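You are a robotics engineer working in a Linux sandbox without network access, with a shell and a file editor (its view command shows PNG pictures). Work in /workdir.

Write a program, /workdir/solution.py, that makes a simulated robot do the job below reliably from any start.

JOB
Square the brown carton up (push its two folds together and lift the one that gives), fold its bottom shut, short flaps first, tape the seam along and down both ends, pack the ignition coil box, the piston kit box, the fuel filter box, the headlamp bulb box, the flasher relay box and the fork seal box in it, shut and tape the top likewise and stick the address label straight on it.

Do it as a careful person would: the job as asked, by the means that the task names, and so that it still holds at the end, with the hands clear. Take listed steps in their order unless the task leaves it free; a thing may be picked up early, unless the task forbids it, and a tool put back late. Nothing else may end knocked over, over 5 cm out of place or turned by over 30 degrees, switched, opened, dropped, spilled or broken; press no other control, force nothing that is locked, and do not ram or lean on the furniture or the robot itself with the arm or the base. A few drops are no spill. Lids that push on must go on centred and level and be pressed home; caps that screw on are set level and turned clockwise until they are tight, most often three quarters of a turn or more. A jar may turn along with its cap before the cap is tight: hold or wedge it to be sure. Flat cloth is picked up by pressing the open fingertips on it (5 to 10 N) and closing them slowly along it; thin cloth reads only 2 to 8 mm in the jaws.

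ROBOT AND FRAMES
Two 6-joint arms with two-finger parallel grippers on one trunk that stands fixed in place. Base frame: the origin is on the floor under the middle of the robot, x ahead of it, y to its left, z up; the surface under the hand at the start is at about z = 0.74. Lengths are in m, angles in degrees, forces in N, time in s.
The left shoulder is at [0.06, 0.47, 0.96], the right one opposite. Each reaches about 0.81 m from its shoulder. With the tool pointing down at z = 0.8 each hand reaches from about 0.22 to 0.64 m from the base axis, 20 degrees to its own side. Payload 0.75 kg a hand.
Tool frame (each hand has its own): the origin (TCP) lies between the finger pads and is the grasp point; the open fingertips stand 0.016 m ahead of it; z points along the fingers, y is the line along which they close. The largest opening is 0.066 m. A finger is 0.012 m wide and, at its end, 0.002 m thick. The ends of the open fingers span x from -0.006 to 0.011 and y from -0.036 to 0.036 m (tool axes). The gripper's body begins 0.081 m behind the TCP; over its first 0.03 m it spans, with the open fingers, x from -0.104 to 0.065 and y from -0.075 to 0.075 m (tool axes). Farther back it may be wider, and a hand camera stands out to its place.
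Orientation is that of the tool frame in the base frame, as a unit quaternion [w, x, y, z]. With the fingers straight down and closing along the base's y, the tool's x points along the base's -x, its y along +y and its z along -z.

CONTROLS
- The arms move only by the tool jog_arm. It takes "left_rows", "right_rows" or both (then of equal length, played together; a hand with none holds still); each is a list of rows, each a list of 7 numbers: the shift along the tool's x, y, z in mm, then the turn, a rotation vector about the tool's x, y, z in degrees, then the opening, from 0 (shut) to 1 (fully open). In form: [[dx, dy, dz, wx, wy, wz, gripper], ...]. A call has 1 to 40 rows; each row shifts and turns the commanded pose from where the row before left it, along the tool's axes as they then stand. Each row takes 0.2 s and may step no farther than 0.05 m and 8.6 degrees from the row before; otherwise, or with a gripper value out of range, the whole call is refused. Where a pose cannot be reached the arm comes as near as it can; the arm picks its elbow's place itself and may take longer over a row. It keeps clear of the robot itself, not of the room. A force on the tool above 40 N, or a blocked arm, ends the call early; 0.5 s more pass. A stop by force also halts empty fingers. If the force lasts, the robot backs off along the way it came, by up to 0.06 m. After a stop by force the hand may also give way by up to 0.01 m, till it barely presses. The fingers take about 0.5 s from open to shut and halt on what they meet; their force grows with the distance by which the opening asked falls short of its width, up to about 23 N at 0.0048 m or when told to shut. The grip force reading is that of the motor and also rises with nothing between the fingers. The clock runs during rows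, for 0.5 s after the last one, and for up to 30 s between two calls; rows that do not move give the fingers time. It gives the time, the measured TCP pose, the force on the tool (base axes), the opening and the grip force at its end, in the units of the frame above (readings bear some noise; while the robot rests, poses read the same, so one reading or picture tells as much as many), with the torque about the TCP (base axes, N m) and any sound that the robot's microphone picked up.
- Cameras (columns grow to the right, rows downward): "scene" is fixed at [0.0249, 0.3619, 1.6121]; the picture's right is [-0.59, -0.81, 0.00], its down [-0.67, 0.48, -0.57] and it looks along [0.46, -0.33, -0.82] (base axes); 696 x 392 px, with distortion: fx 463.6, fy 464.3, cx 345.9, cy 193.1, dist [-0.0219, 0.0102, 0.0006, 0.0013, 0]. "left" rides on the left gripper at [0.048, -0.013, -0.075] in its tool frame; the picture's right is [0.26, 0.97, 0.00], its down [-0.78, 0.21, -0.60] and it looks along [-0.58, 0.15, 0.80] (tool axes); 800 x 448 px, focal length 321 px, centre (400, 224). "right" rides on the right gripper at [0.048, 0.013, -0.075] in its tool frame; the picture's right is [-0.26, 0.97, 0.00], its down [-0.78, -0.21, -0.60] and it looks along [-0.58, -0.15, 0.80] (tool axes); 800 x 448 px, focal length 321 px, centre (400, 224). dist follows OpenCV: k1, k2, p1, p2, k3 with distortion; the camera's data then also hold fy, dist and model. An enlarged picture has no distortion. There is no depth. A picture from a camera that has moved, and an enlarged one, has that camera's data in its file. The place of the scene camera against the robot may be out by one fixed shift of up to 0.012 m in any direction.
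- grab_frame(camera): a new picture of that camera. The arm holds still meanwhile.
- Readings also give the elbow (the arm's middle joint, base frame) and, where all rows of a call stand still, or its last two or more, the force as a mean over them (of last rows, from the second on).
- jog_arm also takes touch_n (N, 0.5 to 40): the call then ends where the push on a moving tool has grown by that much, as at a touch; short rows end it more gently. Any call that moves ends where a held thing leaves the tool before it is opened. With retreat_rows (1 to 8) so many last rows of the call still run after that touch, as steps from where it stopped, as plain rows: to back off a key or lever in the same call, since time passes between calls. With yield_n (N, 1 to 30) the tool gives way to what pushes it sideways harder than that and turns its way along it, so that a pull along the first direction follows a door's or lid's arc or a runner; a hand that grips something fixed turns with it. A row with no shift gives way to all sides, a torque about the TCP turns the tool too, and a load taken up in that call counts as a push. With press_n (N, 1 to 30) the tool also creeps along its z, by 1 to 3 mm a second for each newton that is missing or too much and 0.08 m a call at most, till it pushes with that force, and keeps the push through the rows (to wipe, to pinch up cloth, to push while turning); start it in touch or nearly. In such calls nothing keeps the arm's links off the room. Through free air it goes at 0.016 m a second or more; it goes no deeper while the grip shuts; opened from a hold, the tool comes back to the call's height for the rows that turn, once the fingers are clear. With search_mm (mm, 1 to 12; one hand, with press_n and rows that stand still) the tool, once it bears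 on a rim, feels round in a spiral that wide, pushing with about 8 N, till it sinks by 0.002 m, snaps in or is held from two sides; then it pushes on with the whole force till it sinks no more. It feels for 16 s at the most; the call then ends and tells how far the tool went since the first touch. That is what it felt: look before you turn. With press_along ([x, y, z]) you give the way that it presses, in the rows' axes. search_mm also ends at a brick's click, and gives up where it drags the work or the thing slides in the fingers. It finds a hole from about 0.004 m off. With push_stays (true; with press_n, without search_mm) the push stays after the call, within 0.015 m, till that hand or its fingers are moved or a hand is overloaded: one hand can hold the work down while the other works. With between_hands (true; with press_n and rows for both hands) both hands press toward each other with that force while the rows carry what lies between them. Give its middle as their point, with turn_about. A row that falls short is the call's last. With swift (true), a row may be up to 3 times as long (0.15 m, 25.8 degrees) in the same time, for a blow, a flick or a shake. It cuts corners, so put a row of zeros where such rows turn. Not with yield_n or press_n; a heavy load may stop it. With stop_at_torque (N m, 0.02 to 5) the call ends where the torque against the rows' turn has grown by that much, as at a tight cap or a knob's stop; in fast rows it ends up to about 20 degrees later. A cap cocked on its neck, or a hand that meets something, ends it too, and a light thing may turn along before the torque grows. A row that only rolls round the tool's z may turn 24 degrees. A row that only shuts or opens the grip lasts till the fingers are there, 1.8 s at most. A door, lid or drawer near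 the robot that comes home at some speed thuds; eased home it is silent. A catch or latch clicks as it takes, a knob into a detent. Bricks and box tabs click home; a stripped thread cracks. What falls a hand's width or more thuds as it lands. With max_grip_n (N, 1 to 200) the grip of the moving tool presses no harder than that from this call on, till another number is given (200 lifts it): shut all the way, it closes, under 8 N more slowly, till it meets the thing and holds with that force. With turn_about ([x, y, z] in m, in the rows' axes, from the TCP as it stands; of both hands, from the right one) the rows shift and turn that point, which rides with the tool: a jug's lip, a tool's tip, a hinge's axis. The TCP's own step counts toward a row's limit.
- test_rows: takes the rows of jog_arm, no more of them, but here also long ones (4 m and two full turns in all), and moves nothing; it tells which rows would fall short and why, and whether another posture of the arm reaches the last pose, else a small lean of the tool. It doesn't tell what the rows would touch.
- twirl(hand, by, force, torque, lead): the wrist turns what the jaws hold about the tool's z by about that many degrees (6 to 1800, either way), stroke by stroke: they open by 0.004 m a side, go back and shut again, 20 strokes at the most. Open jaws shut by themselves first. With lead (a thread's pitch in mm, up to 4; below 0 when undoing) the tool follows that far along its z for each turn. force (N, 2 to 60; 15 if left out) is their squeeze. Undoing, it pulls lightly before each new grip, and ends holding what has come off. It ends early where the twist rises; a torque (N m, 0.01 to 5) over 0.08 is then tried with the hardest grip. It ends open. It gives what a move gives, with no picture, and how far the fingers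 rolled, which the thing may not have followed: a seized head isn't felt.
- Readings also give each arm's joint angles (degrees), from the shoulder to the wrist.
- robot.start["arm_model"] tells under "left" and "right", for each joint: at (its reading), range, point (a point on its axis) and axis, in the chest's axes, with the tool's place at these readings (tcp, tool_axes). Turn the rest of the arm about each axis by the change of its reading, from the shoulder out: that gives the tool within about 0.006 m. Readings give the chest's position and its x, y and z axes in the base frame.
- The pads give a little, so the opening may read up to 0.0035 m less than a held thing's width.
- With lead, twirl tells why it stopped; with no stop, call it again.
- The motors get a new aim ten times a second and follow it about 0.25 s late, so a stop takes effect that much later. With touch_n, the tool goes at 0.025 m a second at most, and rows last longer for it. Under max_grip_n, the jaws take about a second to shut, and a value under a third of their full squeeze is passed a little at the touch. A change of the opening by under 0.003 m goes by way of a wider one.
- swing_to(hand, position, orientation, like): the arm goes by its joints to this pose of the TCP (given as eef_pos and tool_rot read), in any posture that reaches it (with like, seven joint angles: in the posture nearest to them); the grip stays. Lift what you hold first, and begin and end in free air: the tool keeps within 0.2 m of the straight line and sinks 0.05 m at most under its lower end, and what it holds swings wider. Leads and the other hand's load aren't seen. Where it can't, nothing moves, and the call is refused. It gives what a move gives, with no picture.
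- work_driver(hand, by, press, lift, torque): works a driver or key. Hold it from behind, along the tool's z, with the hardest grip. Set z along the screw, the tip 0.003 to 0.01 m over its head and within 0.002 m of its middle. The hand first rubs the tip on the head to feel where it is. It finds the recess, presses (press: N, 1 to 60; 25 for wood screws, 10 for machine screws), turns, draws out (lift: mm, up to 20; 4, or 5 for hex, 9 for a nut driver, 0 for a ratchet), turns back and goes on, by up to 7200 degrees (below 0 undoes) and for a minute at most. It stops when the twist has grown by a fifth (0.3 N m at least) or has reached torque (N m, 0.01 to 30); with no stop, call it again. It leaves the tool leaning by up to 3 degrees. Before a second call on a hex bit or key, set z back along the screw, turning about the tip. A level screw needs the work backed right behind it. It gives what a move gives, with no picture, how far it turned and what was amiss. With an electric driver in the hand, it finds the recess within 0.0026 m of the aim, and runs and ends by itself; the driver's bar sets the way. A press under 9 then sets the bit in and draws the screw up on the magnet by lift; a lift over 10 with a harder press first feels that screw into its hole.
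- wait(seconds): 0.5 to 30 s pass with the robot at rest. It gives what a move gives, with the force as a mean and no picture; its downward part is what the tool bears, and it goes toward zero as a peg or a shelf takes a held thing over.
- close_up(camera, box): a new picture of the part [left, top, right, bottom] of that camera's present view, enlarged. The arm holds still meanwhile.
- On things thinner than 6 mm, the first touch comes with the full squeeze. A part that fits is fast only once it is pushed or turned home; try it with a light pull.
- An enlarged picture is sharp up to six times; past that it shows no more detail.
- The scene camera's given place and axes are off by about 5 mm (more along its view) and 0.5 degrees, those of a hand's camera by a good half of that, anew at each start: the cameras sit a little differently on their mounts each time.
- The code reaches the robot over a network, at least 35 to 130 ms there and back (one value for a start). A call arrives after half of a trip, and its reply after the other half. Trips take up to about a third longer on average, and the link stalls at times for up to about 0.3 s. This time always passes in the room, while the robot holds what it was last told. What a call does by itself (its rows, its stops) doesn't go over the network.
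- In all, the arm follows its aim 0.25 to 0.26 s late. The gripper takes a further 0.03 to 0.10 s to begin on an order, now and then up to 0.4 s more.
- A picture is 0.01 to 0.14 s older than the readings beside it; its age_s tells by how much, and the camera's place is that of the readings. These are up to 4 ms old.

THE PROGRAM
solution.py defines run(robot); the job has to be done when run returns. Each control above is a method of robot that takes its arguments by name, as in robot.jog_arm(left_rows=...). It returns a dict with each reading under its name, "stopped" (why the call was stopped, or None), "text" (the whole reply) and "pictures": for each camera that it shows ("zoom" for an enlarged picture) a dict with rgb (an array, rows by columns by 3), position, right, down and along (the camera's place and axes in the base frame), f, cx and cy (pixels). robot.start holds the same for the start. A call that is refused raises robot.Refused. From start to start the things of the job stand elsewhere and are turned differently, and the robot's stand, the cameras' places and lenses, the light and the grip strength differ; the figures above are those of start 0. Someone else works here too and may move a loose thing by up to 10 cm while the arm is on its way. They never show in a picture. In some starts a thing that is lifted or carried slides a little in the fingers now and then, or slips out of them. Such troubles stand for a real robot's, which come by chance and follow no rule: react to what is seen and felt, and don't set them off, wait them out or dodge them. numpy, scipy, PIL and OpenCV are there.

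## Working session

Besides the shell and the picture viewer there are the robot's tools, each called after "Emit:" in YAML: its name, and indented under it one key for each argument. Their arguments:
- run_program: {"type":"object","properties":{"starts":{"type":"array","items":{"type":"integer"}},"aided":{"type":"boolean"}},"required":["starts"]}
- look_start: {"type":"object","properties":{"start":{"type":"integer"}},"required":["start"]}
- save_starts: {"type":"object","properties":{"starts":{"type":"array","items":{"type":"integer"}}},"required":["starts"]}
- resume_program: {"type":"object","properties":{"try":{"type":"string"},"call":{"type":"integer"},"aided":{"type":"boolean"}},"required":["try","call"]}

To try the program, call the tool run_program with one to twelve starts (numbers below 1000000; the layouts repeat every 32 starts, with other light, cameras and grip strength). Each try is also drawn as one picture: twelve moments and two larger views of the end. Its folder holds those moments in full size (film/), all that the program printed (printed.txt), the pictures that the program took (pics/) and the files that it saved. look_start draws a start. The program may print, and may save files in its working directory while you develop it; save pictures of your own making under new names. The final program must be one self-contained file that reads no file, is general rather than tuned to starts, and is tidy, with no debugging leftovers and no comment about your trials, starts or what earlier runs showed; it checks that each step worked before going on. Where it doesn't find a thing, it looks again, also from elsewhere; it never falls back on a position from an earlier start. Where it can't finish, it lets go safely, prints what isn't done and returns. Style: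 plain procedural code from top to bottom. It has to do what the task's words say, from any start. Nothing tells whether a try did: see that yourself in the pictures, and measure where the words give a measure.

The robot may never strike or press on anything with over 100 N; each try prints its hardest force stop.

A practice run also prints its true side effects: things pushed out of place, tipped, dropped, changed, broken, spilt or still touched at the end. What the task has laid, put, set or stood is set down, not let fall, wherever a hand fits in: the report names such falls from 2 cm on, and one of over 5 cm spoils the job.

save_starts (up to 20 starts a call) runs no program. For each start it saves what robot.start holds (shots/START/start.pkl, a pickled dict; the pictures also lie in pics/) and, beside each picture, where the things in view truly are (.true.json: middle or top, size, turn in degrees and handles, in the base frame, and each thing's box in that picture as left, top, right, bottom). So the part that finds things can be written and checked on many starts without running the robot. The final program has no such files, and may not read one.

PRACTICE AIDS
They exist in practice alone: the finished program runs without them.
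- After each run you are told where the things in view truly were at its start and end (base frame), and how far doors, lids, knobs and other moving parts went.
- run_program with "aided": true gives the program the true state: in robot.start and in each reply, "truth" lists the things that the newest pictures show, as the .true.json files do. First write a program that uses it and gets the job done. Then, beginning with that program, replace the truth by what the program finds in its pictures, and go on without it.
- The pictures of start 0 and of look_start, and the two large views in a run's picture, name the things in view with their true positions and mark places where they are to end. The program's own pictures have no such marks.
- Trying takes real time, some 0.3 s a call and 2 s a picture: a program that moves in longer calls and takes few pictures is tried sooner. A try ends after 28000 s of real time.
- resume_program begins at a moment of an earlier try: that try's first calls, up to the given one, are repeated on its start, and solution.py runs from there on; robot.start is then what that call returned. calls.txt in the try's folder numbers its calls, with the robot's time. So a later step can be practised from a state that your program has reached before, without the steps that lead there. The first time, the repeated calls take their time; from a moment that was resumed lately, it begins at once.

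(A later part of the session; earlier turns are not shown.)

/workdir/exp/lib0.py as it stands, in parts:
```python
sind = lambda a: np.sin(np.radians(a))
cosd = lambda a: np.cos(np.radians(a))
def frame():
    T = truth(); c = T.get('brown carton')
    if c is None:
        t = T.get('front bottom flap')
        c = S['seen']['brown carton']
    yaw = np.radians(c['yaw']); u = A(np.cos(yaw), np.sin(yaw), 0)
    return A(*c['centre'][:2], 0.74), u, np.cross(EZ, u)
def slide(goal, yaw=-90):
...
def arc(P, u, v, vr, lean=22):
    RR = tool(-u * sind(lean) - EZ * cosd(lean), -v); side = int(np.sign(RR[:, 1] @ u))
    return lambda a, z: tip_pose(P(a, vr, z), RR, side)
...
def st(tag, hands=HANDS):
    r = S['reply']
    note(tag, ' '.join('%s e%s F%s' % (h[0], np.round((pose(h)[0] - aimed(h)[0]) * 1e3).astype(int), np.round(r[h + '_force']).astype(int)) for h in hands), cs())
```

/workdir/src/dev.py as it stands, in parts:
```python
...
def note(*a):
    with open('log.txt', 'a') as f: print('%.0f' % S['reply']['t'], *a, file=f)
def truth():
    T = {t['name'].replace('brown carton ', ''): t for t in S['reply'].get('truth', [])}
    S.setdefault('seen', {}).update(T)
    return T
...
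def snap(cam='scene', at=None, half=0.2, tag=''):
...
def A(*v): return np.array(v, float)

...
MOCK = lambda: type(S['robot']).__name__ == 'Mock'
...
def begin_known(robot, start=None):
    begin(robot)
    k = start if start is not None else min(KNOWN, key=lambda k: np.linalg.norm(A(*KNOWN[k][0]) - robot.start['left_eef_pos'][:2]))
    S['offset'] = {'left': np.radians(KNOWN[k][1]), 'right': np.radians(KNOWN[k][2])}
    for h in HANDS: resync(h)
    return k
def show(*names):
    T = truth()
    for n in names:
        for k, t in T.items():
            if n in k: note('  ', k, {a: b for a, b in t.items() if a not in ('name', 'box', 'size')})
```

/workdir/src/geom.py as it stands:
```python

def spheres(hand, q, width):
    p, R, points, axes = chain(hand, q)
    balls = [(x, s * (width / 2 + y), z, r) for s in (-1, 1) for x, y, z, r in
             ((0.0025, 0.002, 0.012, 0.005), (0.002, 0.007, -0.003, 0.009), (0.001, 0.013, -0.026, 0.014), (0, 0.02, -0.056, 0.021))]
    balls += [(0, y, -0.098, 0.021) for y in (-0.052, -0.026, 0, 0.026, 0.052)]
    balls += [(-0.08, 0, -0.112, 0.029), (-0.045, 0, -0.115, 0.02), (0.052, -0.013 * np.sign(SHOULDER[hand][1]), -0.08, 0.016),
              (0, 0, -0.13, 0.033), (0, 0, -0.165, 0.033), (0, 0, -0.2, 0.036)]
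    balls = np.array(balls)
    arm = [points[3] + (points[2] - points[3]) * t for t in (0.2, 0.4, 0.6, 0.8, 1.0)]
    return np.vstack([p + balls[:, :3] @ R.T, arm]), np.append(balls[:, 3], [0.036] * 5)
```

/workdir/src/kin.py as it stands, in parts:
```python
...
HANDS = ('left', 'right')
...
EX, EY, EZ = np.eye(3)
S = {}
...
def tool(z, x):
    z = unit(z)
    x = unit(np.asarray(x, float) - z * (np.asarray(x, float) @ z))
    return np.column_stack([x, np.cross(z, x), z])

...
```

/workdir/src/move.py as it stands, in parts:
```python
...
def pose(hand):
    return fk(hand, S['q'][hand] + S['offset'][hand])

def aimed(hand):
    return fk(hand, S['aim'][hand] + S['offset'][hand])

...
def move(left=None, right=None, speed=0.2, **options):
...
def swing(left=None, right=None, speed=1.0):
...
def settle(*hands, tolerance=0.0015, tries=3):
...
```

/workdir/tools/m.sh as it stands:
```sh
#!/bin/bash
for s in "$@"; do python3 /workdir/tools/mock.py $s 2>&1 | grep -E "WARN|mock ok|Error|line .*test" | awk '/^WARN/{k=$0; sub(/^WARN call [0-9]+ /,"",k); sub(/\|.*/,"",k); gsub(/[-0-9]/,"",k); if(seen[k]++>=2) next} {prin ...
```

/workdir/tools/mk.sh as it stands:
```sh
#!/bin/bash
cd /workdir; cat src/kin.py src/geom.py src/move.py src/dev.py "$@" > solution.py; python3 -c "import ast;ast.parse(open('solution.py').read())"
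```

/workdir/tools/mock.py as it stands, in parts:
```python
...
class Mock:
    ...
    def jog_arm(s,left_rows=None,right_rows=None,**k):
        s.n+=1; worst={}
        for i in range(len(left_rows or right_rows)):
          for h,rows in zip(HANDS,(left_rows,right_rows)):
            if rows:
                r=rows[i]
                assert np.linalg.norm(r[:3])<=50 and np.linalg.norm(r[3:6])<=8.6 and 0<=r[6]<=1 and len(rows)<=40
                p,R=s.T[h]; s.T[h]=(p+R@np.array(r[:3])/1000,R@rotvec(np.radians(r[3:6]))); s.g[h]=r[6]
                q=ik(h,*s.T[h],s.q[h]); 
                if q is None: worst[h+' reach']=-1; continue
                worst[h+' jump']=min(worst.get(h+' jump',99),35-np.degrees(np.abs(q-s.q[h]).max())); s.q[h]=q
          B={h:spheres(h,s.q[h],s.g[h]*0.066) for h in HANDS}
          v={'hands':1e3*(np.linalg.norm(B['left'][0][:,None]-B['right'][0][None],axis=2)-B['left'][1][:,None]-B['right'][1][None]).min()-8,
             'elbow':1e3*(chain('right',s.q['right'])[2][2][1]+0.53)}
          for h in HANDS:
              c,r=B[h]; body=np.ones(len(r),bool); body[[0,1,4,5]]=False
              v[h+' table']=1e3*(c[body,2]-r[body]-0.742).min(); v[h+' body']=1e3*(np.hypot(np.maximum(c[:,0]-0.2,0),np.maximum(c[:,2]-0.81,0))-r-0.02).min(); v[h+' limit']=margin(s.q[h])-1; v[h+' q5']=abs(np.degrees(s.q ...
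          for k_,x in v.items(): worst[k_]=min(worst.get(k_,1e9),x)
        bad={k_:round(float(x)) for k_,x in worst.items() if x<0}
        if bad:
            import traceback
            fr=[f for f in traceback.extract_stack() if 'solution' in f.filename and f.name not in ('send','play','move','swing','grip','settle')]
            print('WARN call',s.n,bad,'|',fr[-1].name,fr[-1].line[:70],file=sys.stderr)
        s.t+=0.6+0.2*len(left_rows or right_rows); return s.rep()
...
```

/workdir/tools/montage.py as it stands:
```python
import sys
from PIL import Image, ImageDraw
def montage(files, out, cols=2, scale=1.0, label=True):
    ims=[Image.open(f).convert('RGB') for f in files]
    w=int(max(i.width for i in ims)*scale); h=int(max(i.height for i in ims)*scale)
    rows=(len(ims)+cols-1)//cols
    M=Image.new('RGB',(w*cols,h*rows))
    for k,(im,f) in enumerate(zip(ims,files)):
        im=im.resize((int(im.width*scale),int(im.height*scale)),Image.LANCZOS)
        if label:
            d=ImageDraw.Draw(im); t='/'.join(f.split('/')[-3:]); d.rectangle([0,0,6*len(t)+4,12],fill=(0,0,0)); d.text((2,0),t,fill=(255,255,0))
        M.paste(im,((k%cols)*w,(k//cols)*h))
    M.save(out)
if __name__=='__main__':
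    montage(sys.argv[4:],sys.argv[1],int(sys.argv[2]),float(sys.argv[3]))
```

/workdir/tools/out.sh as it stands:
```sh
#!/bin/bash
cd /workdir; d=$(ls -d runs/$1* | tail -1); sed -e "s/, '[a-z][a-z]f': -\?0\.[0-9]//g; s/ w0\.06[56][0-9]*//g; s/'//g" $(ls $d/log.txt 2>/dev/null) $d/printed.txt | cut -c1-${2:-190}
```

View /workdir/view/a.png

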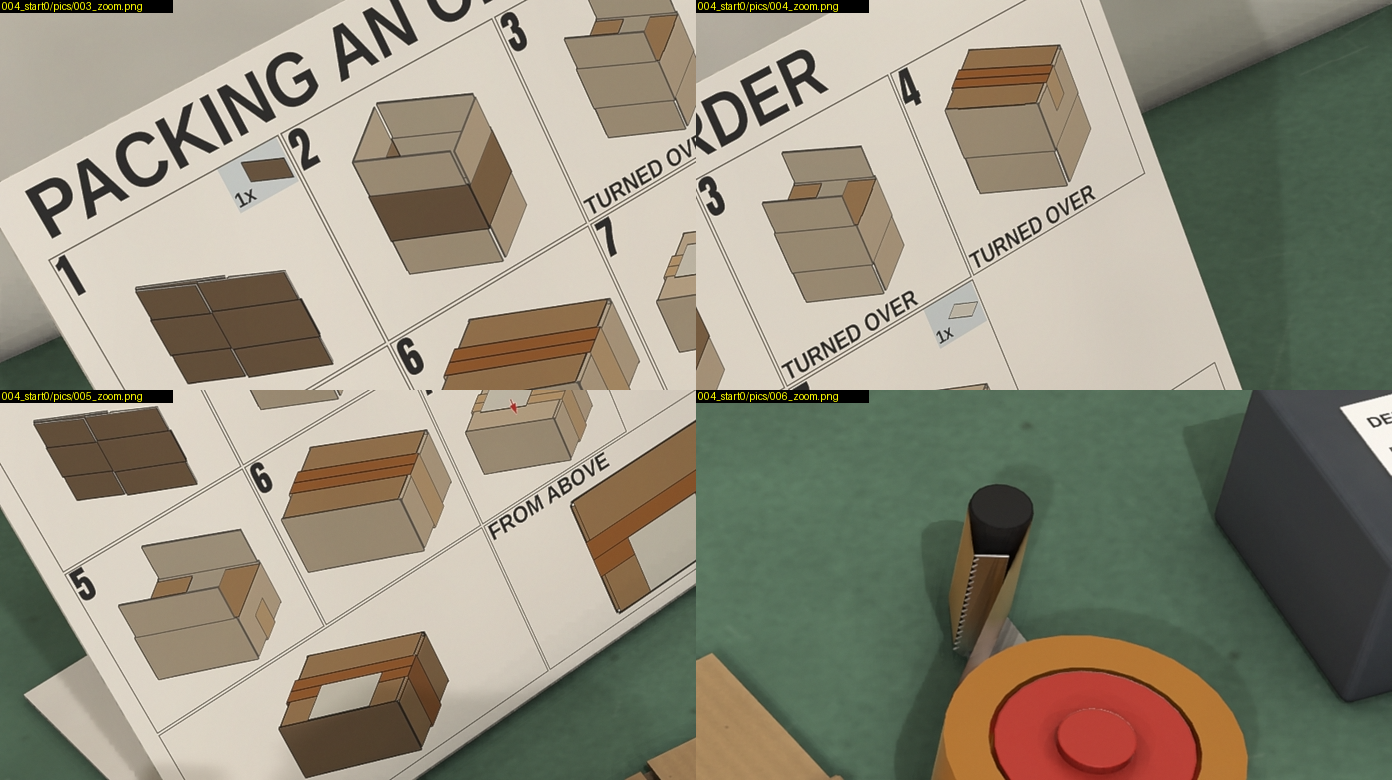

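```bash
cd /workdir; ls runs/026_start5 runs/027_start5 runs/025_start5; python3 tools/montage.py view/a.png 2 0.9 $(ls runs/027_start5/s*.jpg | sed -n 2,5p) $(ls runs/026_start5/s*.jpg | sed -n 2,3p)
```

```text
runs/025_start5:
calls.txt
film
film.png
log.txt
pics
printed.txt
s01_.jpg
s02_.jpg
s03_.jpg
s04_.jpg
s05_.jpg
s06_.jpg
s07_.jpg
s08_.jpg
s09_.jpg
s10_.jpg
s11_.jpg
s12_.jpg
s13_.jpg
s14_.jpg
s15_.jpg
s16_.jpg
solution.py

runs/026_start5:
calls.txt
film
film.png
log.txt
pics
printed.txt
s01_.jpg
s02_.jpg
s03_.jpg
s04_.jpg
s05_.jpg
s06_.jpg
s07_.jpg
s08_.jpg
s09_.jpg
s10_.jpg
s11_.jpg
s12_.jpg
s13_.jpg
s14_.jpg
s15_.jpg
s16_.jpg
s17_.jpg
s18_.jpg
s19_.jpg
s20_.jpg
solution.py
views.pkl

runs/027_start5:
calls.txt
film
film.png
log.txt
pics
printed.txt
s01_.jpg
s02_.jpg
s03_.jpg
s04_.jpg
s05_.jpg
s06_.jpg
s07_.jpg
solution.py
views.pkl
```

View /workdir/view/a.png

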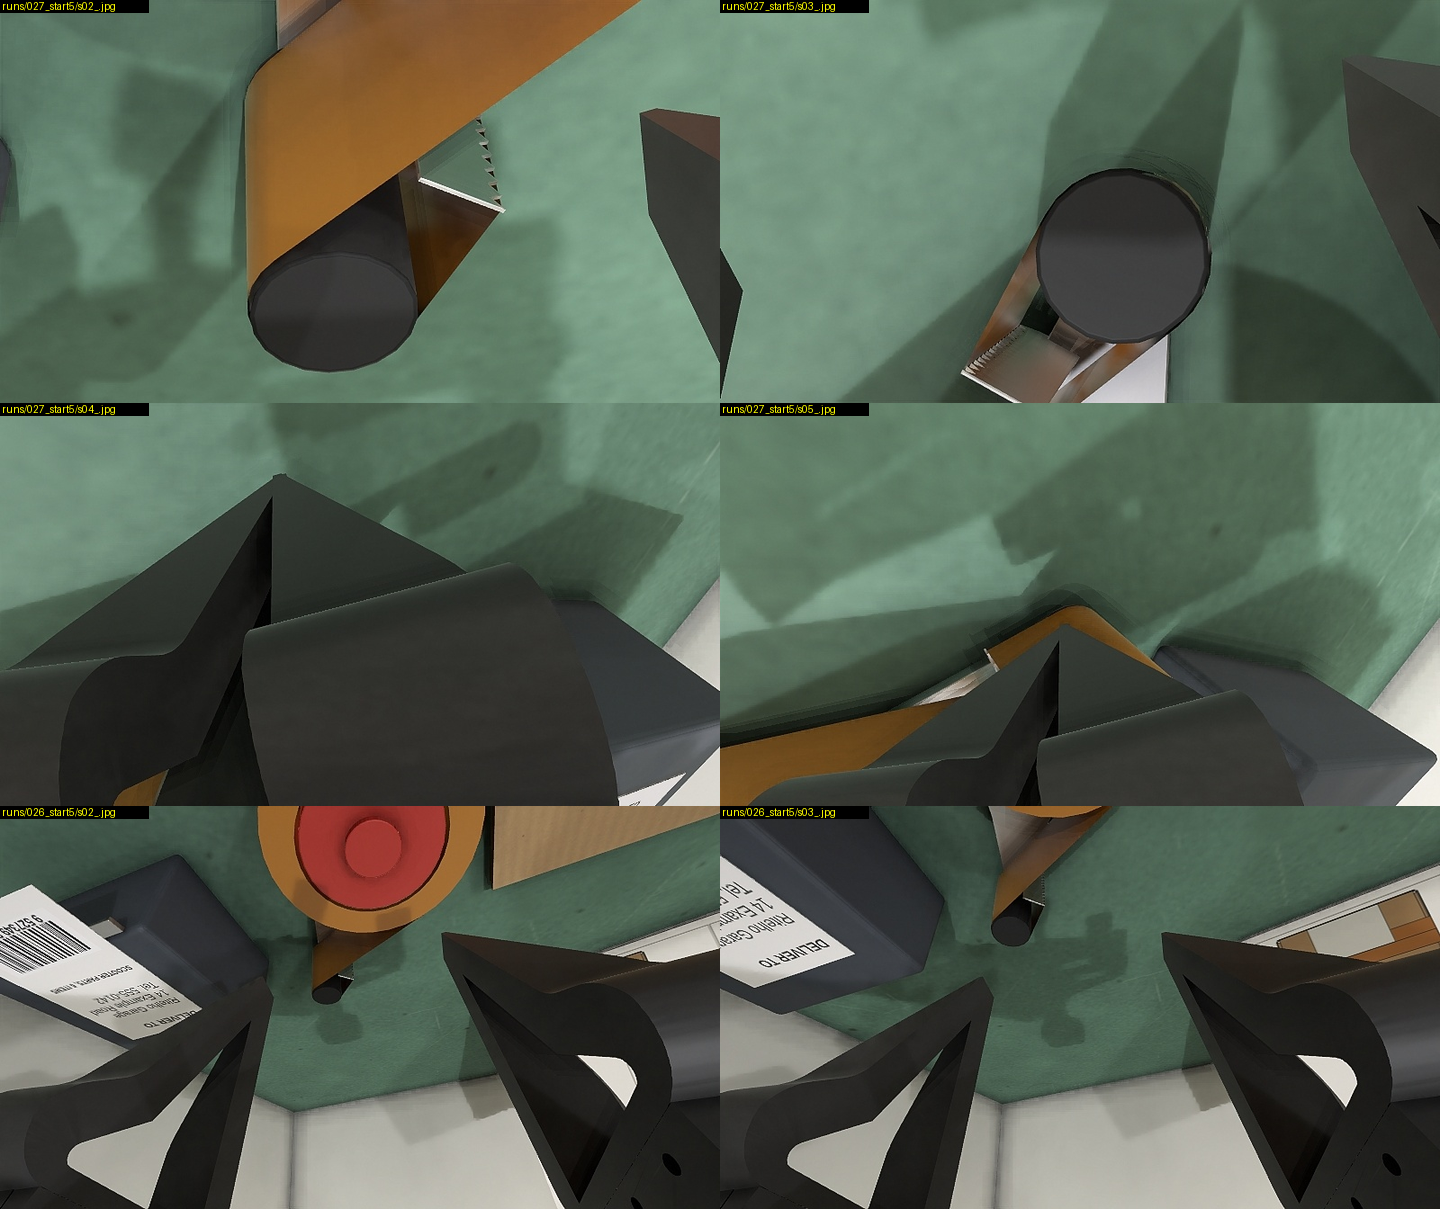

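```bash
cd /workdir; tools/out.sh 026_start5 170 | sed -n 1,60p; python3 tools/montage.py view/a.png 3 0.62 $(ls runs/026_start5/s*.jpg | sed -n 6,20p)
```

```text
4    red tape gun {centre: [0.414, -0.285, 0.769], yaw: -6.0, tilt: 0, foot_top_z: [0.74, 0.798], handles: [[0.319, -0.292, 0.769]]}
16 grip r p[ 0.362 -0.298  0.762] e[-0.6 -1.2 -1.7] F[-1.3, 0.3, 4.3] w0.0217
16    in hand: handle [-0.044 -0.001 -0.007] d [ 0.094 -0.017 -0.   ] incline 90.02944917733329
19 lift r p[ 0.36  -0.298  0.908] e[-2.5 -1.4 -5.6] F[0.2, 1.4, -6.9] w0.0216
19    in hand: handle [-0.032 -0.001 -0.023] d [ 0.086 -0.02   0.035] incline 67.62257946024734
33    in hand: handle [-0.03  -0.002 -0.025] d [ 0.086 -0.017  0.037] incline 66.57470449898403
34 nose down r p[ 0.364 -0.111  0.959] e[-0.6 -1.4 -4.9] F[0.7, 0.8, -1.9] w0.0216
34    red tape gun {centre: [0.403, -0.123, 0.915], yaw: -4.0, tilt: 87, foot_top_z: [0.748, 1.082], handles: [[0.35, -0.121, 0.994]]}
42 stopped stopped in row 4 (right hand): the force on the tool changed by as much as was asked; the commanded pose now lies on the rows line, as far along as t
44 touch 25 r p[ 0.424 -0.112  0.959] e[ 0.3 -0.8 -0.3] F[-1.3, -0.6, 2.9] w0.0216
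47 press r p[ 0.425 -0.109  0.955] e[ 1.1  2.5 12.4] F[-1.5, -0.3, 10.8] w0.0216
49 draw r p[ 0.378 -0.111  0.954] e[ 3.8  0.2 10.6] F[3.6, 2.7, 3.4] w0.0216
49    in hand: handle [-0.031  0.001 -0.024] d [ 0.087 -0.02   0.035] incline 68.09435207627595
51 raise r p[ 0.372 -0.111  0.98 ] e[-1.4 -0.3 -8.7] F[-0.4, -0.6, -7.5] w0.0216
51    red tape gun {centre: [0.411, -0.124, 0.936], yaw: -6.0, tilt: 87, foot_top_z: [0.769, 1.103], handles: [[0.358, -0.121, 1.015]]}
54 stopped stopped in row 3 (right hand): the force on the tool changed by as much as was asked; the commanded pose now lies on the rows line, as far along as t
56 touch 50 r p[ 0.353 -0.108  0.912] e[-0.8  0.3 -1.1] F[-2.9, -1.4, 0.4] w0.0216
58 press r p[ 0.355 -0.107  0.908] e[0.4 1.9 2.7] F[-2.6, -1.6, 3.1] w0.0216
61 draw r p[ 0.305 -0.108  0.908] e[ 1.2 -0.1  2.6] F[4.1, 2.4, -1.3] w0.0216
61    in hand: handle [-0.031  0.001 -0.025] d [ 0.086 -0.018  0.035] incline 67.82116927754174
63 raise r p[ 0.303 -0.11   0.936] e[-1.5 -1.4 -7.3] F[-0.6, 0.1, -8.0] w0.0216
63    red tape gun {centre: [0.356, -0.122, 0.913], yaw: -2.0, tilt: 86, foot_top_z: [0.764, 1.062], handles: [[0.273, -0.12, 0.961]]}
67 stopped stopped in row 4 (right hand): the force on the tool changed by as much as was asked; the commanded pose now lies on the rows line, as far along as t
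68 touch 0 r p[ 0.448 -0.112  0.971] e[-0.6 -0.6 -5.4] F[0.8, -0.2, -2.5] w0.0216
71 press r p[ 0.45  -0.113  0.96 ] e[ 1.4 -1.3 -0.2] F[1.0, 0.4, 3.1] w0.0216
74 draw r p[ 0.4   -0.112  0.96 ] e[ 1.  -0.2 -0.7] F[4.5, 1.7, -1.2] w0.0216
74    in hand: handle [-0.031 -0.002 -0.024] d [ 0.087 -0.017  0.035] incline 67.9247428982641
76 raise r p[ 0.397 -0.111  0.998] e[-1.7  0.7 -8.7] F[0.0, 0.4, -6.6] w0.0216
76    red tape gun {centre: [0.414, -0.125, 0.942], yaw: -129.0, tilt: 87, foot_top_z: [0.784, 1.1], handles: [[0.401, -0.12, 1.036]]}
79 stopped stopped in row 3 (right hand): the force on the tool changed by as much as was asked; the commanded pose now lies on the rows line, as far along as t
81 touch -30 r p[ 0.547 -0.112  0.95 ] e[-0.8 -0.3 -6. ] F[1.1, 0.1, -1.9] w0.0214
83 press r p[ 0.548 -0.113  0.94 ] e[-0.3 -1.1 -7.5] F[1.1, -0.7, -2.9] w0.0218
86 draw r p[ 0.497 -0.112  0.938] e[-0.8 -0.1 -9.9] F[7.8, 2.4, -6.2] w0.0218
86    in hand: handle [-0.031 -0.004 -0.024] d [ 0.087 -0.017  0.035] incline 67.97890394356669
88 raise r p[ 0.497 -0.112  0.975] e[ -1.3  -0.4 -10.5] F[0.7, -0.2, -7.4] w0.0218
88    red tape gun {centre: [0.486, -0.126, 0.917], yaw: -173.0, tilt: 88, foot_top_z: [0.752, 1.082], handles: [[0.519, -0.12, 1.006]]}
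Traceback (most recent call last):
  File "solution.py", line 396, in run
    {1: lambda: square_test(0.03, -0.108), 5: lambda: gun_test(90, 25, 0.005)}[k]()
    ~~~~~~~~~~~~~~~~~~~~~~~~~~~~~~~~~~~~~~~~~~~~~~~~~~~~~~~~~~~~~~~~~~~~~~~~~~~~~^^
  File "solution.py", line 396, in <lambda>
    {1: lambda: square_test(0.03, -0.108), 5: lambda: gun_test(90, 25, 0.005)}[k]()
                                                      ~~~~~~~~^^^^^^^^^^^^^^^
  File "solution.py", line 387, in gun_test
    move(right=gun(p0 + EZ * 0.055, Gm(tilt)), speed=0.1)
    ~~~~^^^^^^^^^^^^^^^^^^^^^^^^^^^^^^^^^^^^^^^^^^^^^^^^^
  File "solution.py", line 211, in move
    return play({h: joint_path(h, poses[h]) for h in goals}, grips, **options)
                    ~~~~~~~~~~^^^^^^^^^^^^^
  File "solution.py", line 152, in joint_path
    raise ValueError(%s hand cannot reach %s %s %s % (hand, np.round(p, 3), np.round(R.T, 2).tolist(), q if q is None else np.degrees(q).round()))
ValueError: right hand cannot reach [ 0.571 -0.109  0.911] [[-0.75, -0.4, -0.53], [-0.57, -0.0, 0.82], [-0.33, 0.92, -0.23]] [  17.   74.  -68. -103.  -91.  141.]
```

View /workdir/view/a.png

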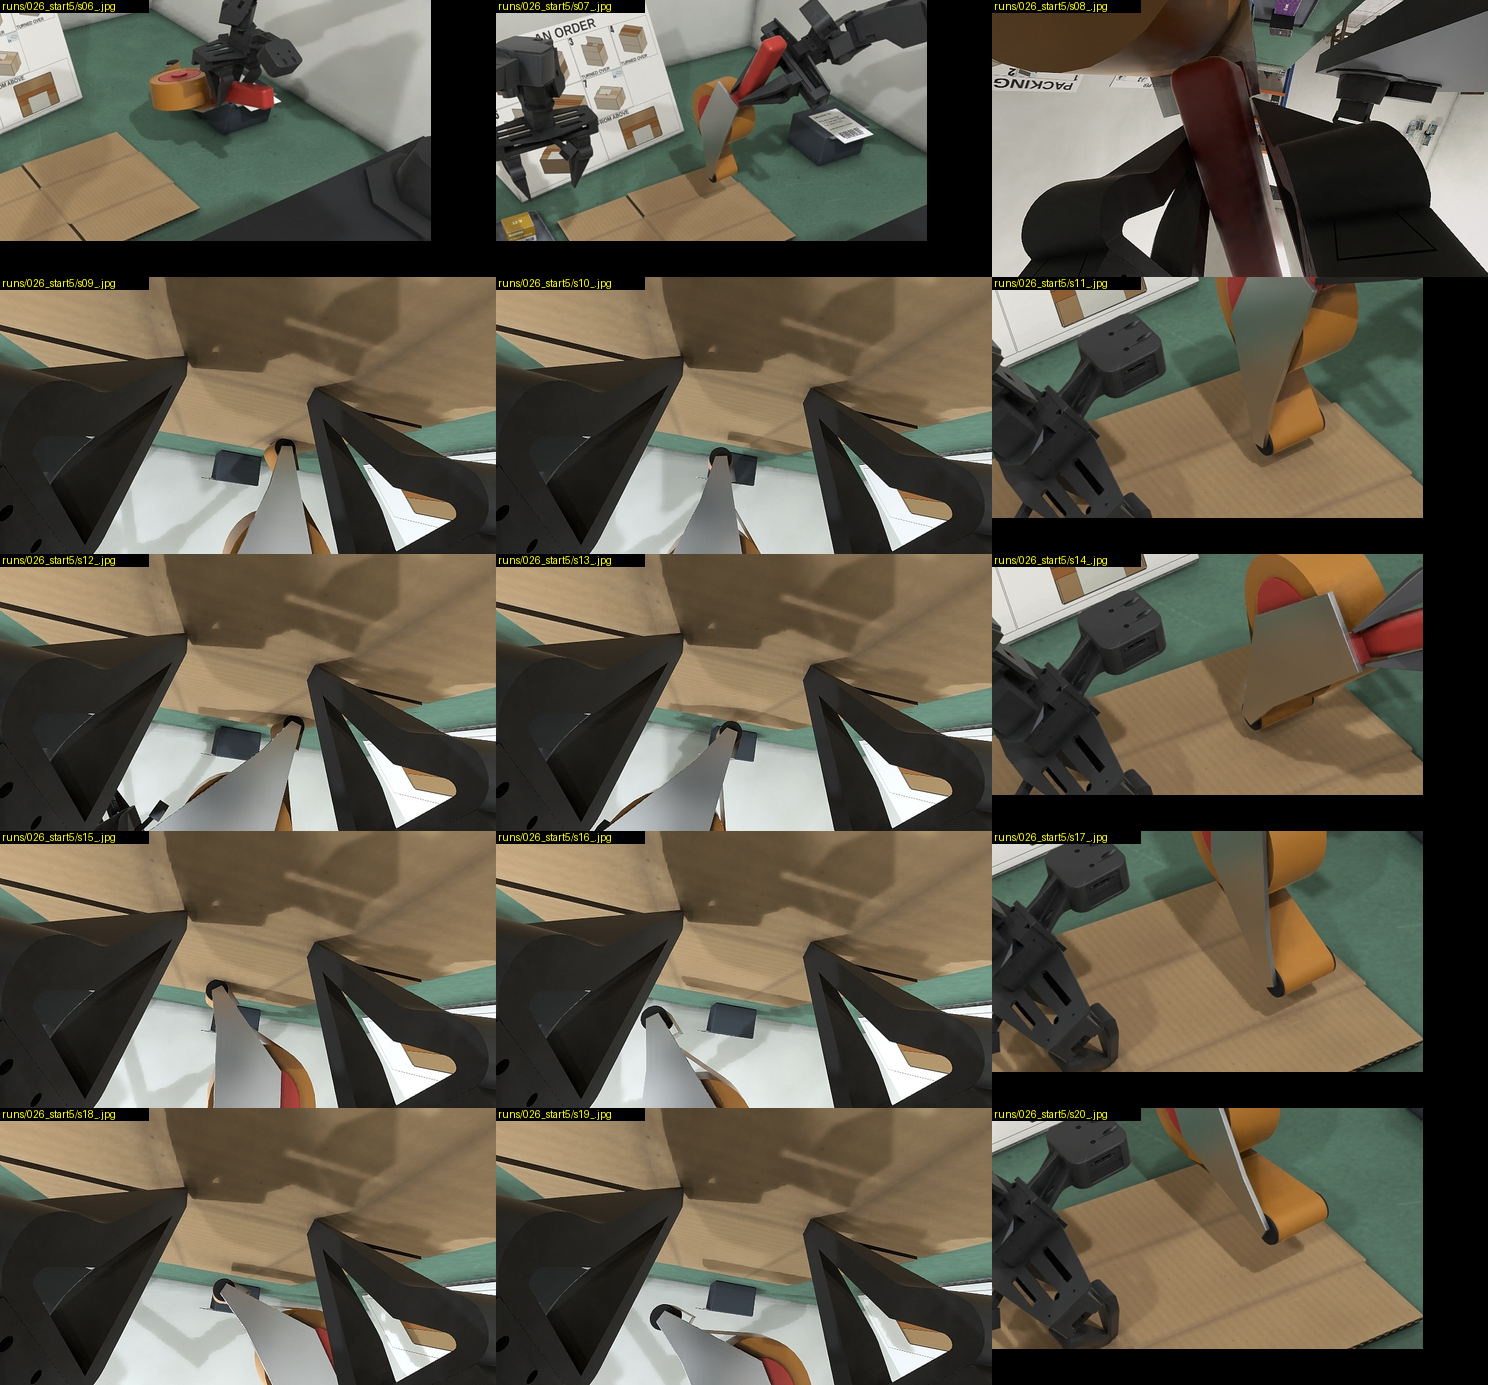

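```bash
cd /workdir
python3 - <<'E'
s=open('tools/mock.py').read()
s=s.replace("          for k_,x in v.items(): worst","""          for name,(c0,R0,half) in getattr(s,'obst',{}).items():
              for h in HANDS:
                  c,r=B[h]; body=np.ones(len(r),bool); body[[0,1,4,5]]=False
                  v[h+' '+name]=1e3*(np.linalg.norm(np.maximum(np.abs((c[body]-c0)@R0)-half,0),axis=1)-r[body]).min()
          for k_,x in v.items(): worst""")
s=s.replace("np.maximum(c[:,2]-0.81,0))-r-0.02)","np.maximum(c[:,2]-0.81,0))-r-0.008)")
open('tools/mock.py','w').write(s)
E
cat > exp/lib1.py <<'E'
HL, HW, HH, FLAP, BOARD = 0.11, 0.075, 0.0505, 0.075, 0.0035
def panels(o, K, flaps, th=90):
    """boxes of the carton; K columns U,V,N; flaps {(end, side): degrees inward}; end -1 bottom; side 'r','l','f','b'"""
    U, V, N = K.T; out = {}
    d = U * cosd(th) + N * sind(th); m = -U * sind(th) + N * cosd(th); f = o - N * HW
    walls = {'f': (f, U, N, HL), 'b': (f + d * 2 * HW, U, -N, HL), 'r': (f + U * HL + d * HW, d, m, HW), 'l': (f - U * HL + d * HW, d, -m, HW)}
    for s, (c, a, inw, half) in walls.items():
        out['wall' + s] = (c, np.column_stack([a, V, inw]), A(half, HH, 0.002))
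        for e in (-1, 1):
            g = flaps.get((e, s), 0); b = V * e * cosd(g) + inw * sind(g)
            out['flap%s%+d' % (s, e)] = (c + V * e * HH + b * FLAP / 2, np.column_stack([a, b, np.cross(a, b)]), A(half - 0.004, FLAP / 2, 0.002))
    return out
def obst(*a, skip=(), **k):
    if MOCK(): S['robot'].obst = {n: b for n, b in panels(*a, **k).items() if n not in skip} if a else {}
def flaps_now():
    T = truth()
    return {''.join(w[0] for w in n.split()[:2]): t['now'] for n, t in T.items() if 'now' in t and ('flap' in n or 'wall' in n)}
def rep(tag, hands=HANDS):
    r = S['reply']; T = truth(); c = T.get('brown carton')
    note(tag, ' '.join('%s e%s F%s' % (h[0], np.round((pose(h)[0] - aimed(h)[0]) * 1e3).astype(int), np.round(r[h + '_force']).astype(int)) for h in hands),
         c and (c['centre'], c['yaw'], c['tilt']), ' '.join('%s%d' % kv for kv in flaps_now().items() if abs(kv[1]) > 1))
def tip(p, R, opening=0):
    return (p - R @ [0.0025, 0, 0.016], R, opening)
def open_tube(top=125):
    slide([0.48, 0.04])
    c, u, v = frame(); u0, extra = 0.022, 0.006
    P = lambda a, b, z: c + u * a + v * b + EZ * z
    RP = tool(v * sind(48) - EZ * cosd(48), u); low = -np.sign(RP[2, 1])
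    H = lambda a, b, z: (P(a, b, z) - RP @ [0.0025, 0.002 * low, 0.016], RP, 0)
    F = arc(P, u, v, -0.108)
    swing(left=H(u0, -0.135, 0.06)[:2], right=F(0.268, 0.1))
    move(left=H(u0, -0.135, 0.025), right=F(0.268, 0.03)); move(left=H(u0, -0.135, 0.008), right=F(0.268, 0.002), speed=0.04); settle('left')
    move(left=H(u0, -0.122, 0.007), speed=0.02)
    move(left=[H(u0, -0.121, 0.002), H(u0, -0.119, 0.0), H(u0 - 0.002, -0.120, -0.005)], speed=0.02); snap(); st('pressed')
    c, u, v = frame(); H0 = aimed('left')
    move(right=F(0.256 - extra, 0.002), speed=0.02)
    A_ = lambda a: F(0.11 + 0.148 * cosd(a) - extra, 0.002 + 0.148 * sind(a - 2) - 0.012 * sind(a))
    move(right=[A_(a) for a in (6, 10, 15)], speed=0.03); st('lift')
    move(left=[(H0[0] + v * 0.012, H0[1]), (H0[0] + v * 0.008 - u * 0.03 - EZ * 0.005, H0[1])], speed=0.02); st('along')
    move(right=[A_(a) for a in range(20, top + 1, 5)], speed=0.06); st('top')
    move(right=[A_(a) for a in range(top, 40, -10)], speed=0.1)
    p, R = aimed('right'); move(right=[(p + u * 0.02, R), (p + u * 0.04 + EZ * 0.08, R)]); snap(); rep('open')
E
cat > exp/e19.py <<'E'
def lock(height=0.11, lever=0.055, top=92):
    snap(); c, u, v = frame()
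    P = lambda a, b, z: c + u * a + v * b + EZ * z
    K = np.column_stack([u, v, EZ]); o = c + EZ * HW
    def R(a): return tool(-u * cosd(a) + v * sind(a) - EZ * 0.1, -EZ)
    W = lambda th: P(0.112 + height * cosd(th) + 0.003, -0.05 - lever * 0.7, height * sind(th))
    obst(o, K, {}, th=55)
    swing(right=tip(W(50) + u * 0.05 + EZ * 0.04, R(20))[:2])
    move(right=[tip(W(50) + u * 0.03, R(20)), tip(W(50), R(20))], speed=0.1); obst(o, K, {}, skip=['flapr-1'])
    move(right=[tip(W(a), R(20)) for a in (60, 70, 80, 90)], speed=0.05); snap(); rep('90')
    G = lambda g: tip(P(0.11 - lever * sind(g) + 0.003 * cosd(g), -0.05 - lever * cosd(g) - 0.003 * sind(g), height), R(20 + 0.45 * g))
    for g in (15, 30, 45, 60, 75, top):
        move(right=[G(g - 7), G(g)], speed=0.04); rep('fold %d' % g)
    snap(at=o, half=0.2); rep('folded')
    p, Rr = aimed('right'); move(right=(p - Rr[:, 2] * 0.1, Rr), speed=0.06); snap(at=o, half=0.2); rep('released')
    p, Rr = aimed('left'); move(left=[(p - v * 0.005 + EZ * 0.02, Rr), (p - v * 0.04 + EZ * 0.06, Rr), (p - v * 0.04 - u * 0.15 + EZ * 0.15, Rr)], speed=0.08); snap(at=o, half=0.2); rep('free'); show('brown', 'flap', 'wall', 'inside')
def run(robot):
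    k = begin_known(robot)
    open_tube()
    lock(*{1: (0.11, 0.055, 92), 3: (0.10, 0.045, 100)}[k])
E
tools/mk.sh exp/lib0.py exp/lib1.py exp/e19.py; tools/m.sh 1 3
```

```text
WARN call 6 {'left q5': -7} | open_tube swing(left=H(u0, -0.135, 0.06)[:2], right=F(0.268, 0.1))
WARN call 12 {'left table': -1} | open_tube move(left=[H(u0, -0.121, 0.002), H(u0, -0.119, 0.0), H(u0 - 0.002, -0.
WARN call 13 {'left table': -1} | open_tube move(right=F(0.256 - extra, 0.002), speed=0.02)
WARN call 20 {'right q5': -4} | lock swing(right=tip(W(50) + u * 0.05 + EZ * 0.04, R(20))[:2])
WARN call 29 {'right flapb-1': -11} | lock p, Rr = aimed('right'); move(right=(p - Rr[:, 2] * 0.1, Rr), speed=0.0
mock ok, t=64
WARN call 6 {'left q5': -7} | open_tube swing(left=H(u0, -0.135, 0.06)[:2], right=F(0.268, 0.1))
WARN call 7 {'left body': -2} | open_tube move(left=H(u0, -0.135, 0.025), right=F(0.268, 0.03)); move(left=H(u0,
WARN call 8 {'left body': -2} | open_tube move(left=H(u0, -0.135, 0.025), right=F(0.268, 0.03)); move(left=H(u0,
WARN call 20 {'right q5': -5} | lock swing(right=tip(W(50) + u * 0.05 + EZ * 0.04, R(20))[:2])
WARN call 28 {'hands': -7} | lock move(right=[G(g - 7), G(g)], speed=0.04); rep('fold %d' % g)
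WARN call 29 {'right flapb-1': -1} | lock p, Rr = aimed('right'); move(right=(p - Rr[:, 2] * 0.1, Rr), speed=0.0
mock ok, t=65
```

```bash
cd /workdir; python3 - <<'E'
s=open('exp/lib1.py').read()
s=s.replace("st('top')\n","st('top')\n    move(left=(H0[0] + v * 0.008 - u * 0.06 - EZ * 0.006, H0[1]), speed=0.03)\n")
open('exp/lib1.py','w').write(s)
E
tools/mk.sh exp/lib0.py exp/lib1.py exp/e19.py; tools/m.sh 3 | grep -v -E "q5|table"
```

```text
WARN call 7 {'left body': -2} | open_tube move(left=H(u0, -0.135, 0.025), right=F(0.268, 0.03)); move(left=H(u0,
WARN call 8 {'left body': -2} | open_tube move(left=H(u0, -0.135, 0.025), right=F(0.268, 0.03)); move(left=H(u0,
WARN call 30 {'right flapb-1': -1} | lock p, Rr = aimed('right'); move(right=(p - Rr[:, 2] * 0.1, Rr), speed=0.0
mock ok, t=67
```

Emit:
run_program:
  starts: [1,3]
  aided: true

```text
start 1: the program ran to its end; ended at 67 s after 39 calls; force stops 0; side effects: none; picture: runs/035_start1/film.png
truly, at the start (base frame, m): brown carton middle [0.46, 0.05, 0.742], turned -90.0 degrees; ignition coil box middle [0.557, 0.342, 0.764], turned -96.0 degrees; brown carton inside top [0.415, 0.05, 0.818], turned -90.0 degrees; piston kit box middle [0.374, 0.379, 0.765], turned -94.0 degrees; fuel filter box middle [0.464, 0.364, 0.762], turned -101.0 degrees; headlamp bulb box middle [0.45, 0.255, 0.763], turned -95.0 degrees; flasher relay box middle [0.543, 0.232, 0.763], turned -102.0 degrees; fork seal box middle [0.36, 0.274, 0.756], turned -100.0 degrees; address label middle [0.538, -0.474, 0.815], turned -98.0 degrees; order tray middle [0.457, 0.309, 0.746], turned -98.0 degrees; brown carton back bottom flap middle [0.371, -0.1, 0.751], turned to 0.0 degrees (shut 90.0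, open 0.0); new pad pin middle [0.537, 0.508, 0.766], turned 35.0 degrees; brown carton front bottom flap middle [0.371, 0.05, 0.742], turned to 0.0 degrees (shut 90.0, open 0.0); brown carton left bottom flap middle [0.375, 0.085, 0.748], turned to 0.0 degrees (shut 90.0, open 0.0); brown carton left wall middle [0.46, 0.085, 0.748], turned to 2.0 degrees (shut 90.0, open 0.0); brown carton back wall middle [0.46, -0.1, 0.751], turned to 178.0 degrees (shut 90.0, open 0.0)
truly, at the end (base frame, m): brown carton middle [0.494, 0.048, 0.742], turned -90.0 degrees; ignition coil box middle [0.557, 0.342, 0.764], turned -96.0 degrees; brown carton inside top [0.449, 0.049, 0.819], turned -90.0 degrees; piston kit box middle [0.374, 0.379, 0.765], turned -94.0 degrees; fuel filter box middle [0.464, 0.364, 0.762], turned -101.0 degrees; headlamp bulb box middle [0.45, 0.255, 0.763], turned -95.0 degrees; flasher relay box middle [0.543, 0.232, 0.763], turned -102.0 degrees; fork seal box middle [0.36, 0.274, 0.756], turned -100.0 degrees; address label middle [0.538, -0.474, 0.815], turned -98.0 degrees; brown carton right bottom flap middle [0.408, -0.085, 0.814], turned to 1.5 degrees (shut 90.0, open 0.0); brown carton back bottom flap middle [0.405, 0.002, 0.887], turned to 1.5 degrees (shut 90.0, open 0.0); brown carton left bottom flap middle [0.409, 0.137, 0.815], turned to 0.3 degrees (shut 90.0, open 0.0); brown carton right wall middle [0.493, -0.087, 0.814], turned to 71.6 degrees (shut 90.0, open 0.0); brown carton back wall middle [0.493, 0.001, 0.888], turned to 108.4 degrees (shut 90.0, open 0.0); brown carton front bottom flap middle [0.405, 0.049, 0.742], turned to -0.0 degrees (shut 90.0, open 0.0); brown carton left wall middle [0.494, 0.137, 0.815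], turned to 71.6 degrees (shut 90.0, open 0.0)
truly, parts that move: brown carton back bottom flap turns from 90 (shut) to 0 (open) degrees: 0 at the start, -0.9 to 1.9 on the way, 1.5 at the end; brown carton front bottom flap turns from 90 (shut) to 0 (open) degrees: 0 at the start, -0.8 to 0.3 on the way, -0 at the end; brown carton left bottom flap turns from 90 (shut) to 0 (open) degrees: 0 at the start, 0 to 0.4 on the way, 0.3 at the end; brown carton left wall turns from 90 (shut) to 0 (open) degrees: 2 at the start, 2 to 126.6 on the way, 71.6 at the end; brown carton back wall turns from 90 (shut) to 0 (open) degrees: 178 at the start, 53.4 to 178 on the way, 108.4 at the end; brown carton left top flap turns from 90 (shut) to 0 (open) degrees: 0 at the start, 0 to 0 on the way, 0 at the end; brown carton back top flap turns from 90 (shut) to 0 (open) degrees: 0 at the start, 0 to 0 on the way, 0 at the end; brown carton front top flap turns from 90 (shut) to 0 (open) degrees: 0.1 at the start, 0.1 to 0.4 on the way, 0.4 at the end

start 3: the program ran to its end; ended at 68 s after 42 calls; force stops 0; side effects: none; picture: runs/035_start3/film.png
truly, at the start (base frame, m): brown carton middle [0.426, 0.034, 0.742], turned -91.0 degrees; ignition coil box middle [0.537, 0.35, 0.764], turned -94.0 degrees; brown carton inside top [0.382, 0.035, 0.818], turned -91.0 degrees; piston kit box middle [0.353, 0.382, 0.765], turned -92.0 degrees; fuel filter box middle [0.444, 0.37, 0.762], turned -99.0 degrees; headlamp bulb box middle [0.433, 0.26, 0.763], turned -93.0 degrees; flasher relay box middle [0.526, 0.241, 0.763], turned -100.0 degrees; fork seal box middle [0.342, 0.276, 0.756], turned -98.0 degrees; address label middle [0.415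, -0.481, 0.815], turned -84.0 degrees; brown carton back bottom flap middle [0.334, -0.113, 0.751], turned to 0.0 degrees (shut 90.0, open 0.0); brown carton right bottom flap middle [0.337, -0.149, 0.744], turned to -0.0 degrees (shut 90.0, open 0.0); brown carton front bottom flap middle [0.338, 0.036, 0.742], turned to 0.0 degrees (shut 90.0, open 0.0); brown carton left bottom flap middle [0.342, 0.071, 0.748], turned to 0.0 degrees (shut 90.0, open 0.0); brown carton back wall middle [0.423, -0.116, 0.751], turned to 178.0 degrees (shut 90.0, open 0.0); order tray middle [0.438, 0.315, 0.746], turned -96.0 degrees; new pad pin middle [0.537, 0.508, 0.766], turned 35.0 degrees
truly, at the end (base frame, m): brown carton middle [0.493, 0.048, 0.742], turned -91.0 degrees; ignition coil box middle [0.537, 0.35, 0.764], turned -94.0 degrees; brown carton inside top [0.448, 0.048, 0.819], turned -91.0 degrees; piston kit box middle [0.353, 0.382, 0.765], turned -92.0 degrees; fuel filter box middle [0.444, 0.37, 0.762], turned -99.0 degrees; headlamp bulb box middle [0.433, 0.26, 0.763], turned -93.0 degrees; flasher relay box middle [0.526, 0.241, 0.763], turned -100.0 degrees; fork seal box middle [0.342, 0.276, 0.756], turned -98.0 degrees; address label middle [0.415, -0.481, 0.815], turned -84.0 degrees; brown carton right bottom flap middle [0.406, -0.088, 0.814], turned to 1.4 degrees (shut 90.0, open 0.0); brown carton back bottom flap middle [0.403, -0.003, 0.886], turned to 0.2 degrees (shut 90.0, open 0.0); brown carton left bottom flap middle [0.409, 0.135, 0.815], turned to -0.6 degrees (shut 90.0, open 0.0); brown carton right wall middle [0.491, -0.09, 0.814], turned to 69.8 degrees (shut 90.0, open 0.0); brown carton back wall middle [0.492, -0.004,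 0.886], turned to 110.2 degrees (shut 90.0, open 0.0); brown carton front bottom flap middle [0.404, 0.049, 0.742], turned to -0.0 degrees (shut 90.0, open 0.0); order tray middle [0.438, 0.315, 0.746], turned -96.0 degrees
truly, parts that move: brown carton back bottom flap turns from 90 (shut) to 0 (open) degrees: 0 at the start, -1.1 to 0.2 on the way, 0.2 at the end; brown carton right bottom flap turns from 90 (shut) to 0 (open) degrees: -0 at the start, -0 to 2.5 on the way, 1.4 at the end; brown carton front bottom flap turns from 90 (shut) to 0 (open) degrees: 0 at the start, -1.2 to 0.2 on the way, -0 at the end; brown carton left bottom flap turns from 90 (shut) to 0 (open) degrees: 0 at the start, -0.6 to 0.5 on the way, -0.6 at the end; brown carton back wall turns from 90 (shut) to 0 (open) degrees: 178 at the start, 54.4 to 178 on the way, 110.2 at the end; brown carton left wall turns from 90 (shut) to 0 (open) degrees: 2 at the start, 2 to 125.6 on the way, 69.8 at the end; brown carton left top flap turns from 90 (shut) to 0 (open) degrees: 0 at the start, 0 to 0 on the way, 0 at the end; brown carton back top flap turns from 90 (shut) to 0 (open) degrees: 0 at the start, 0 to 0 on the way, 0 at the end
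```

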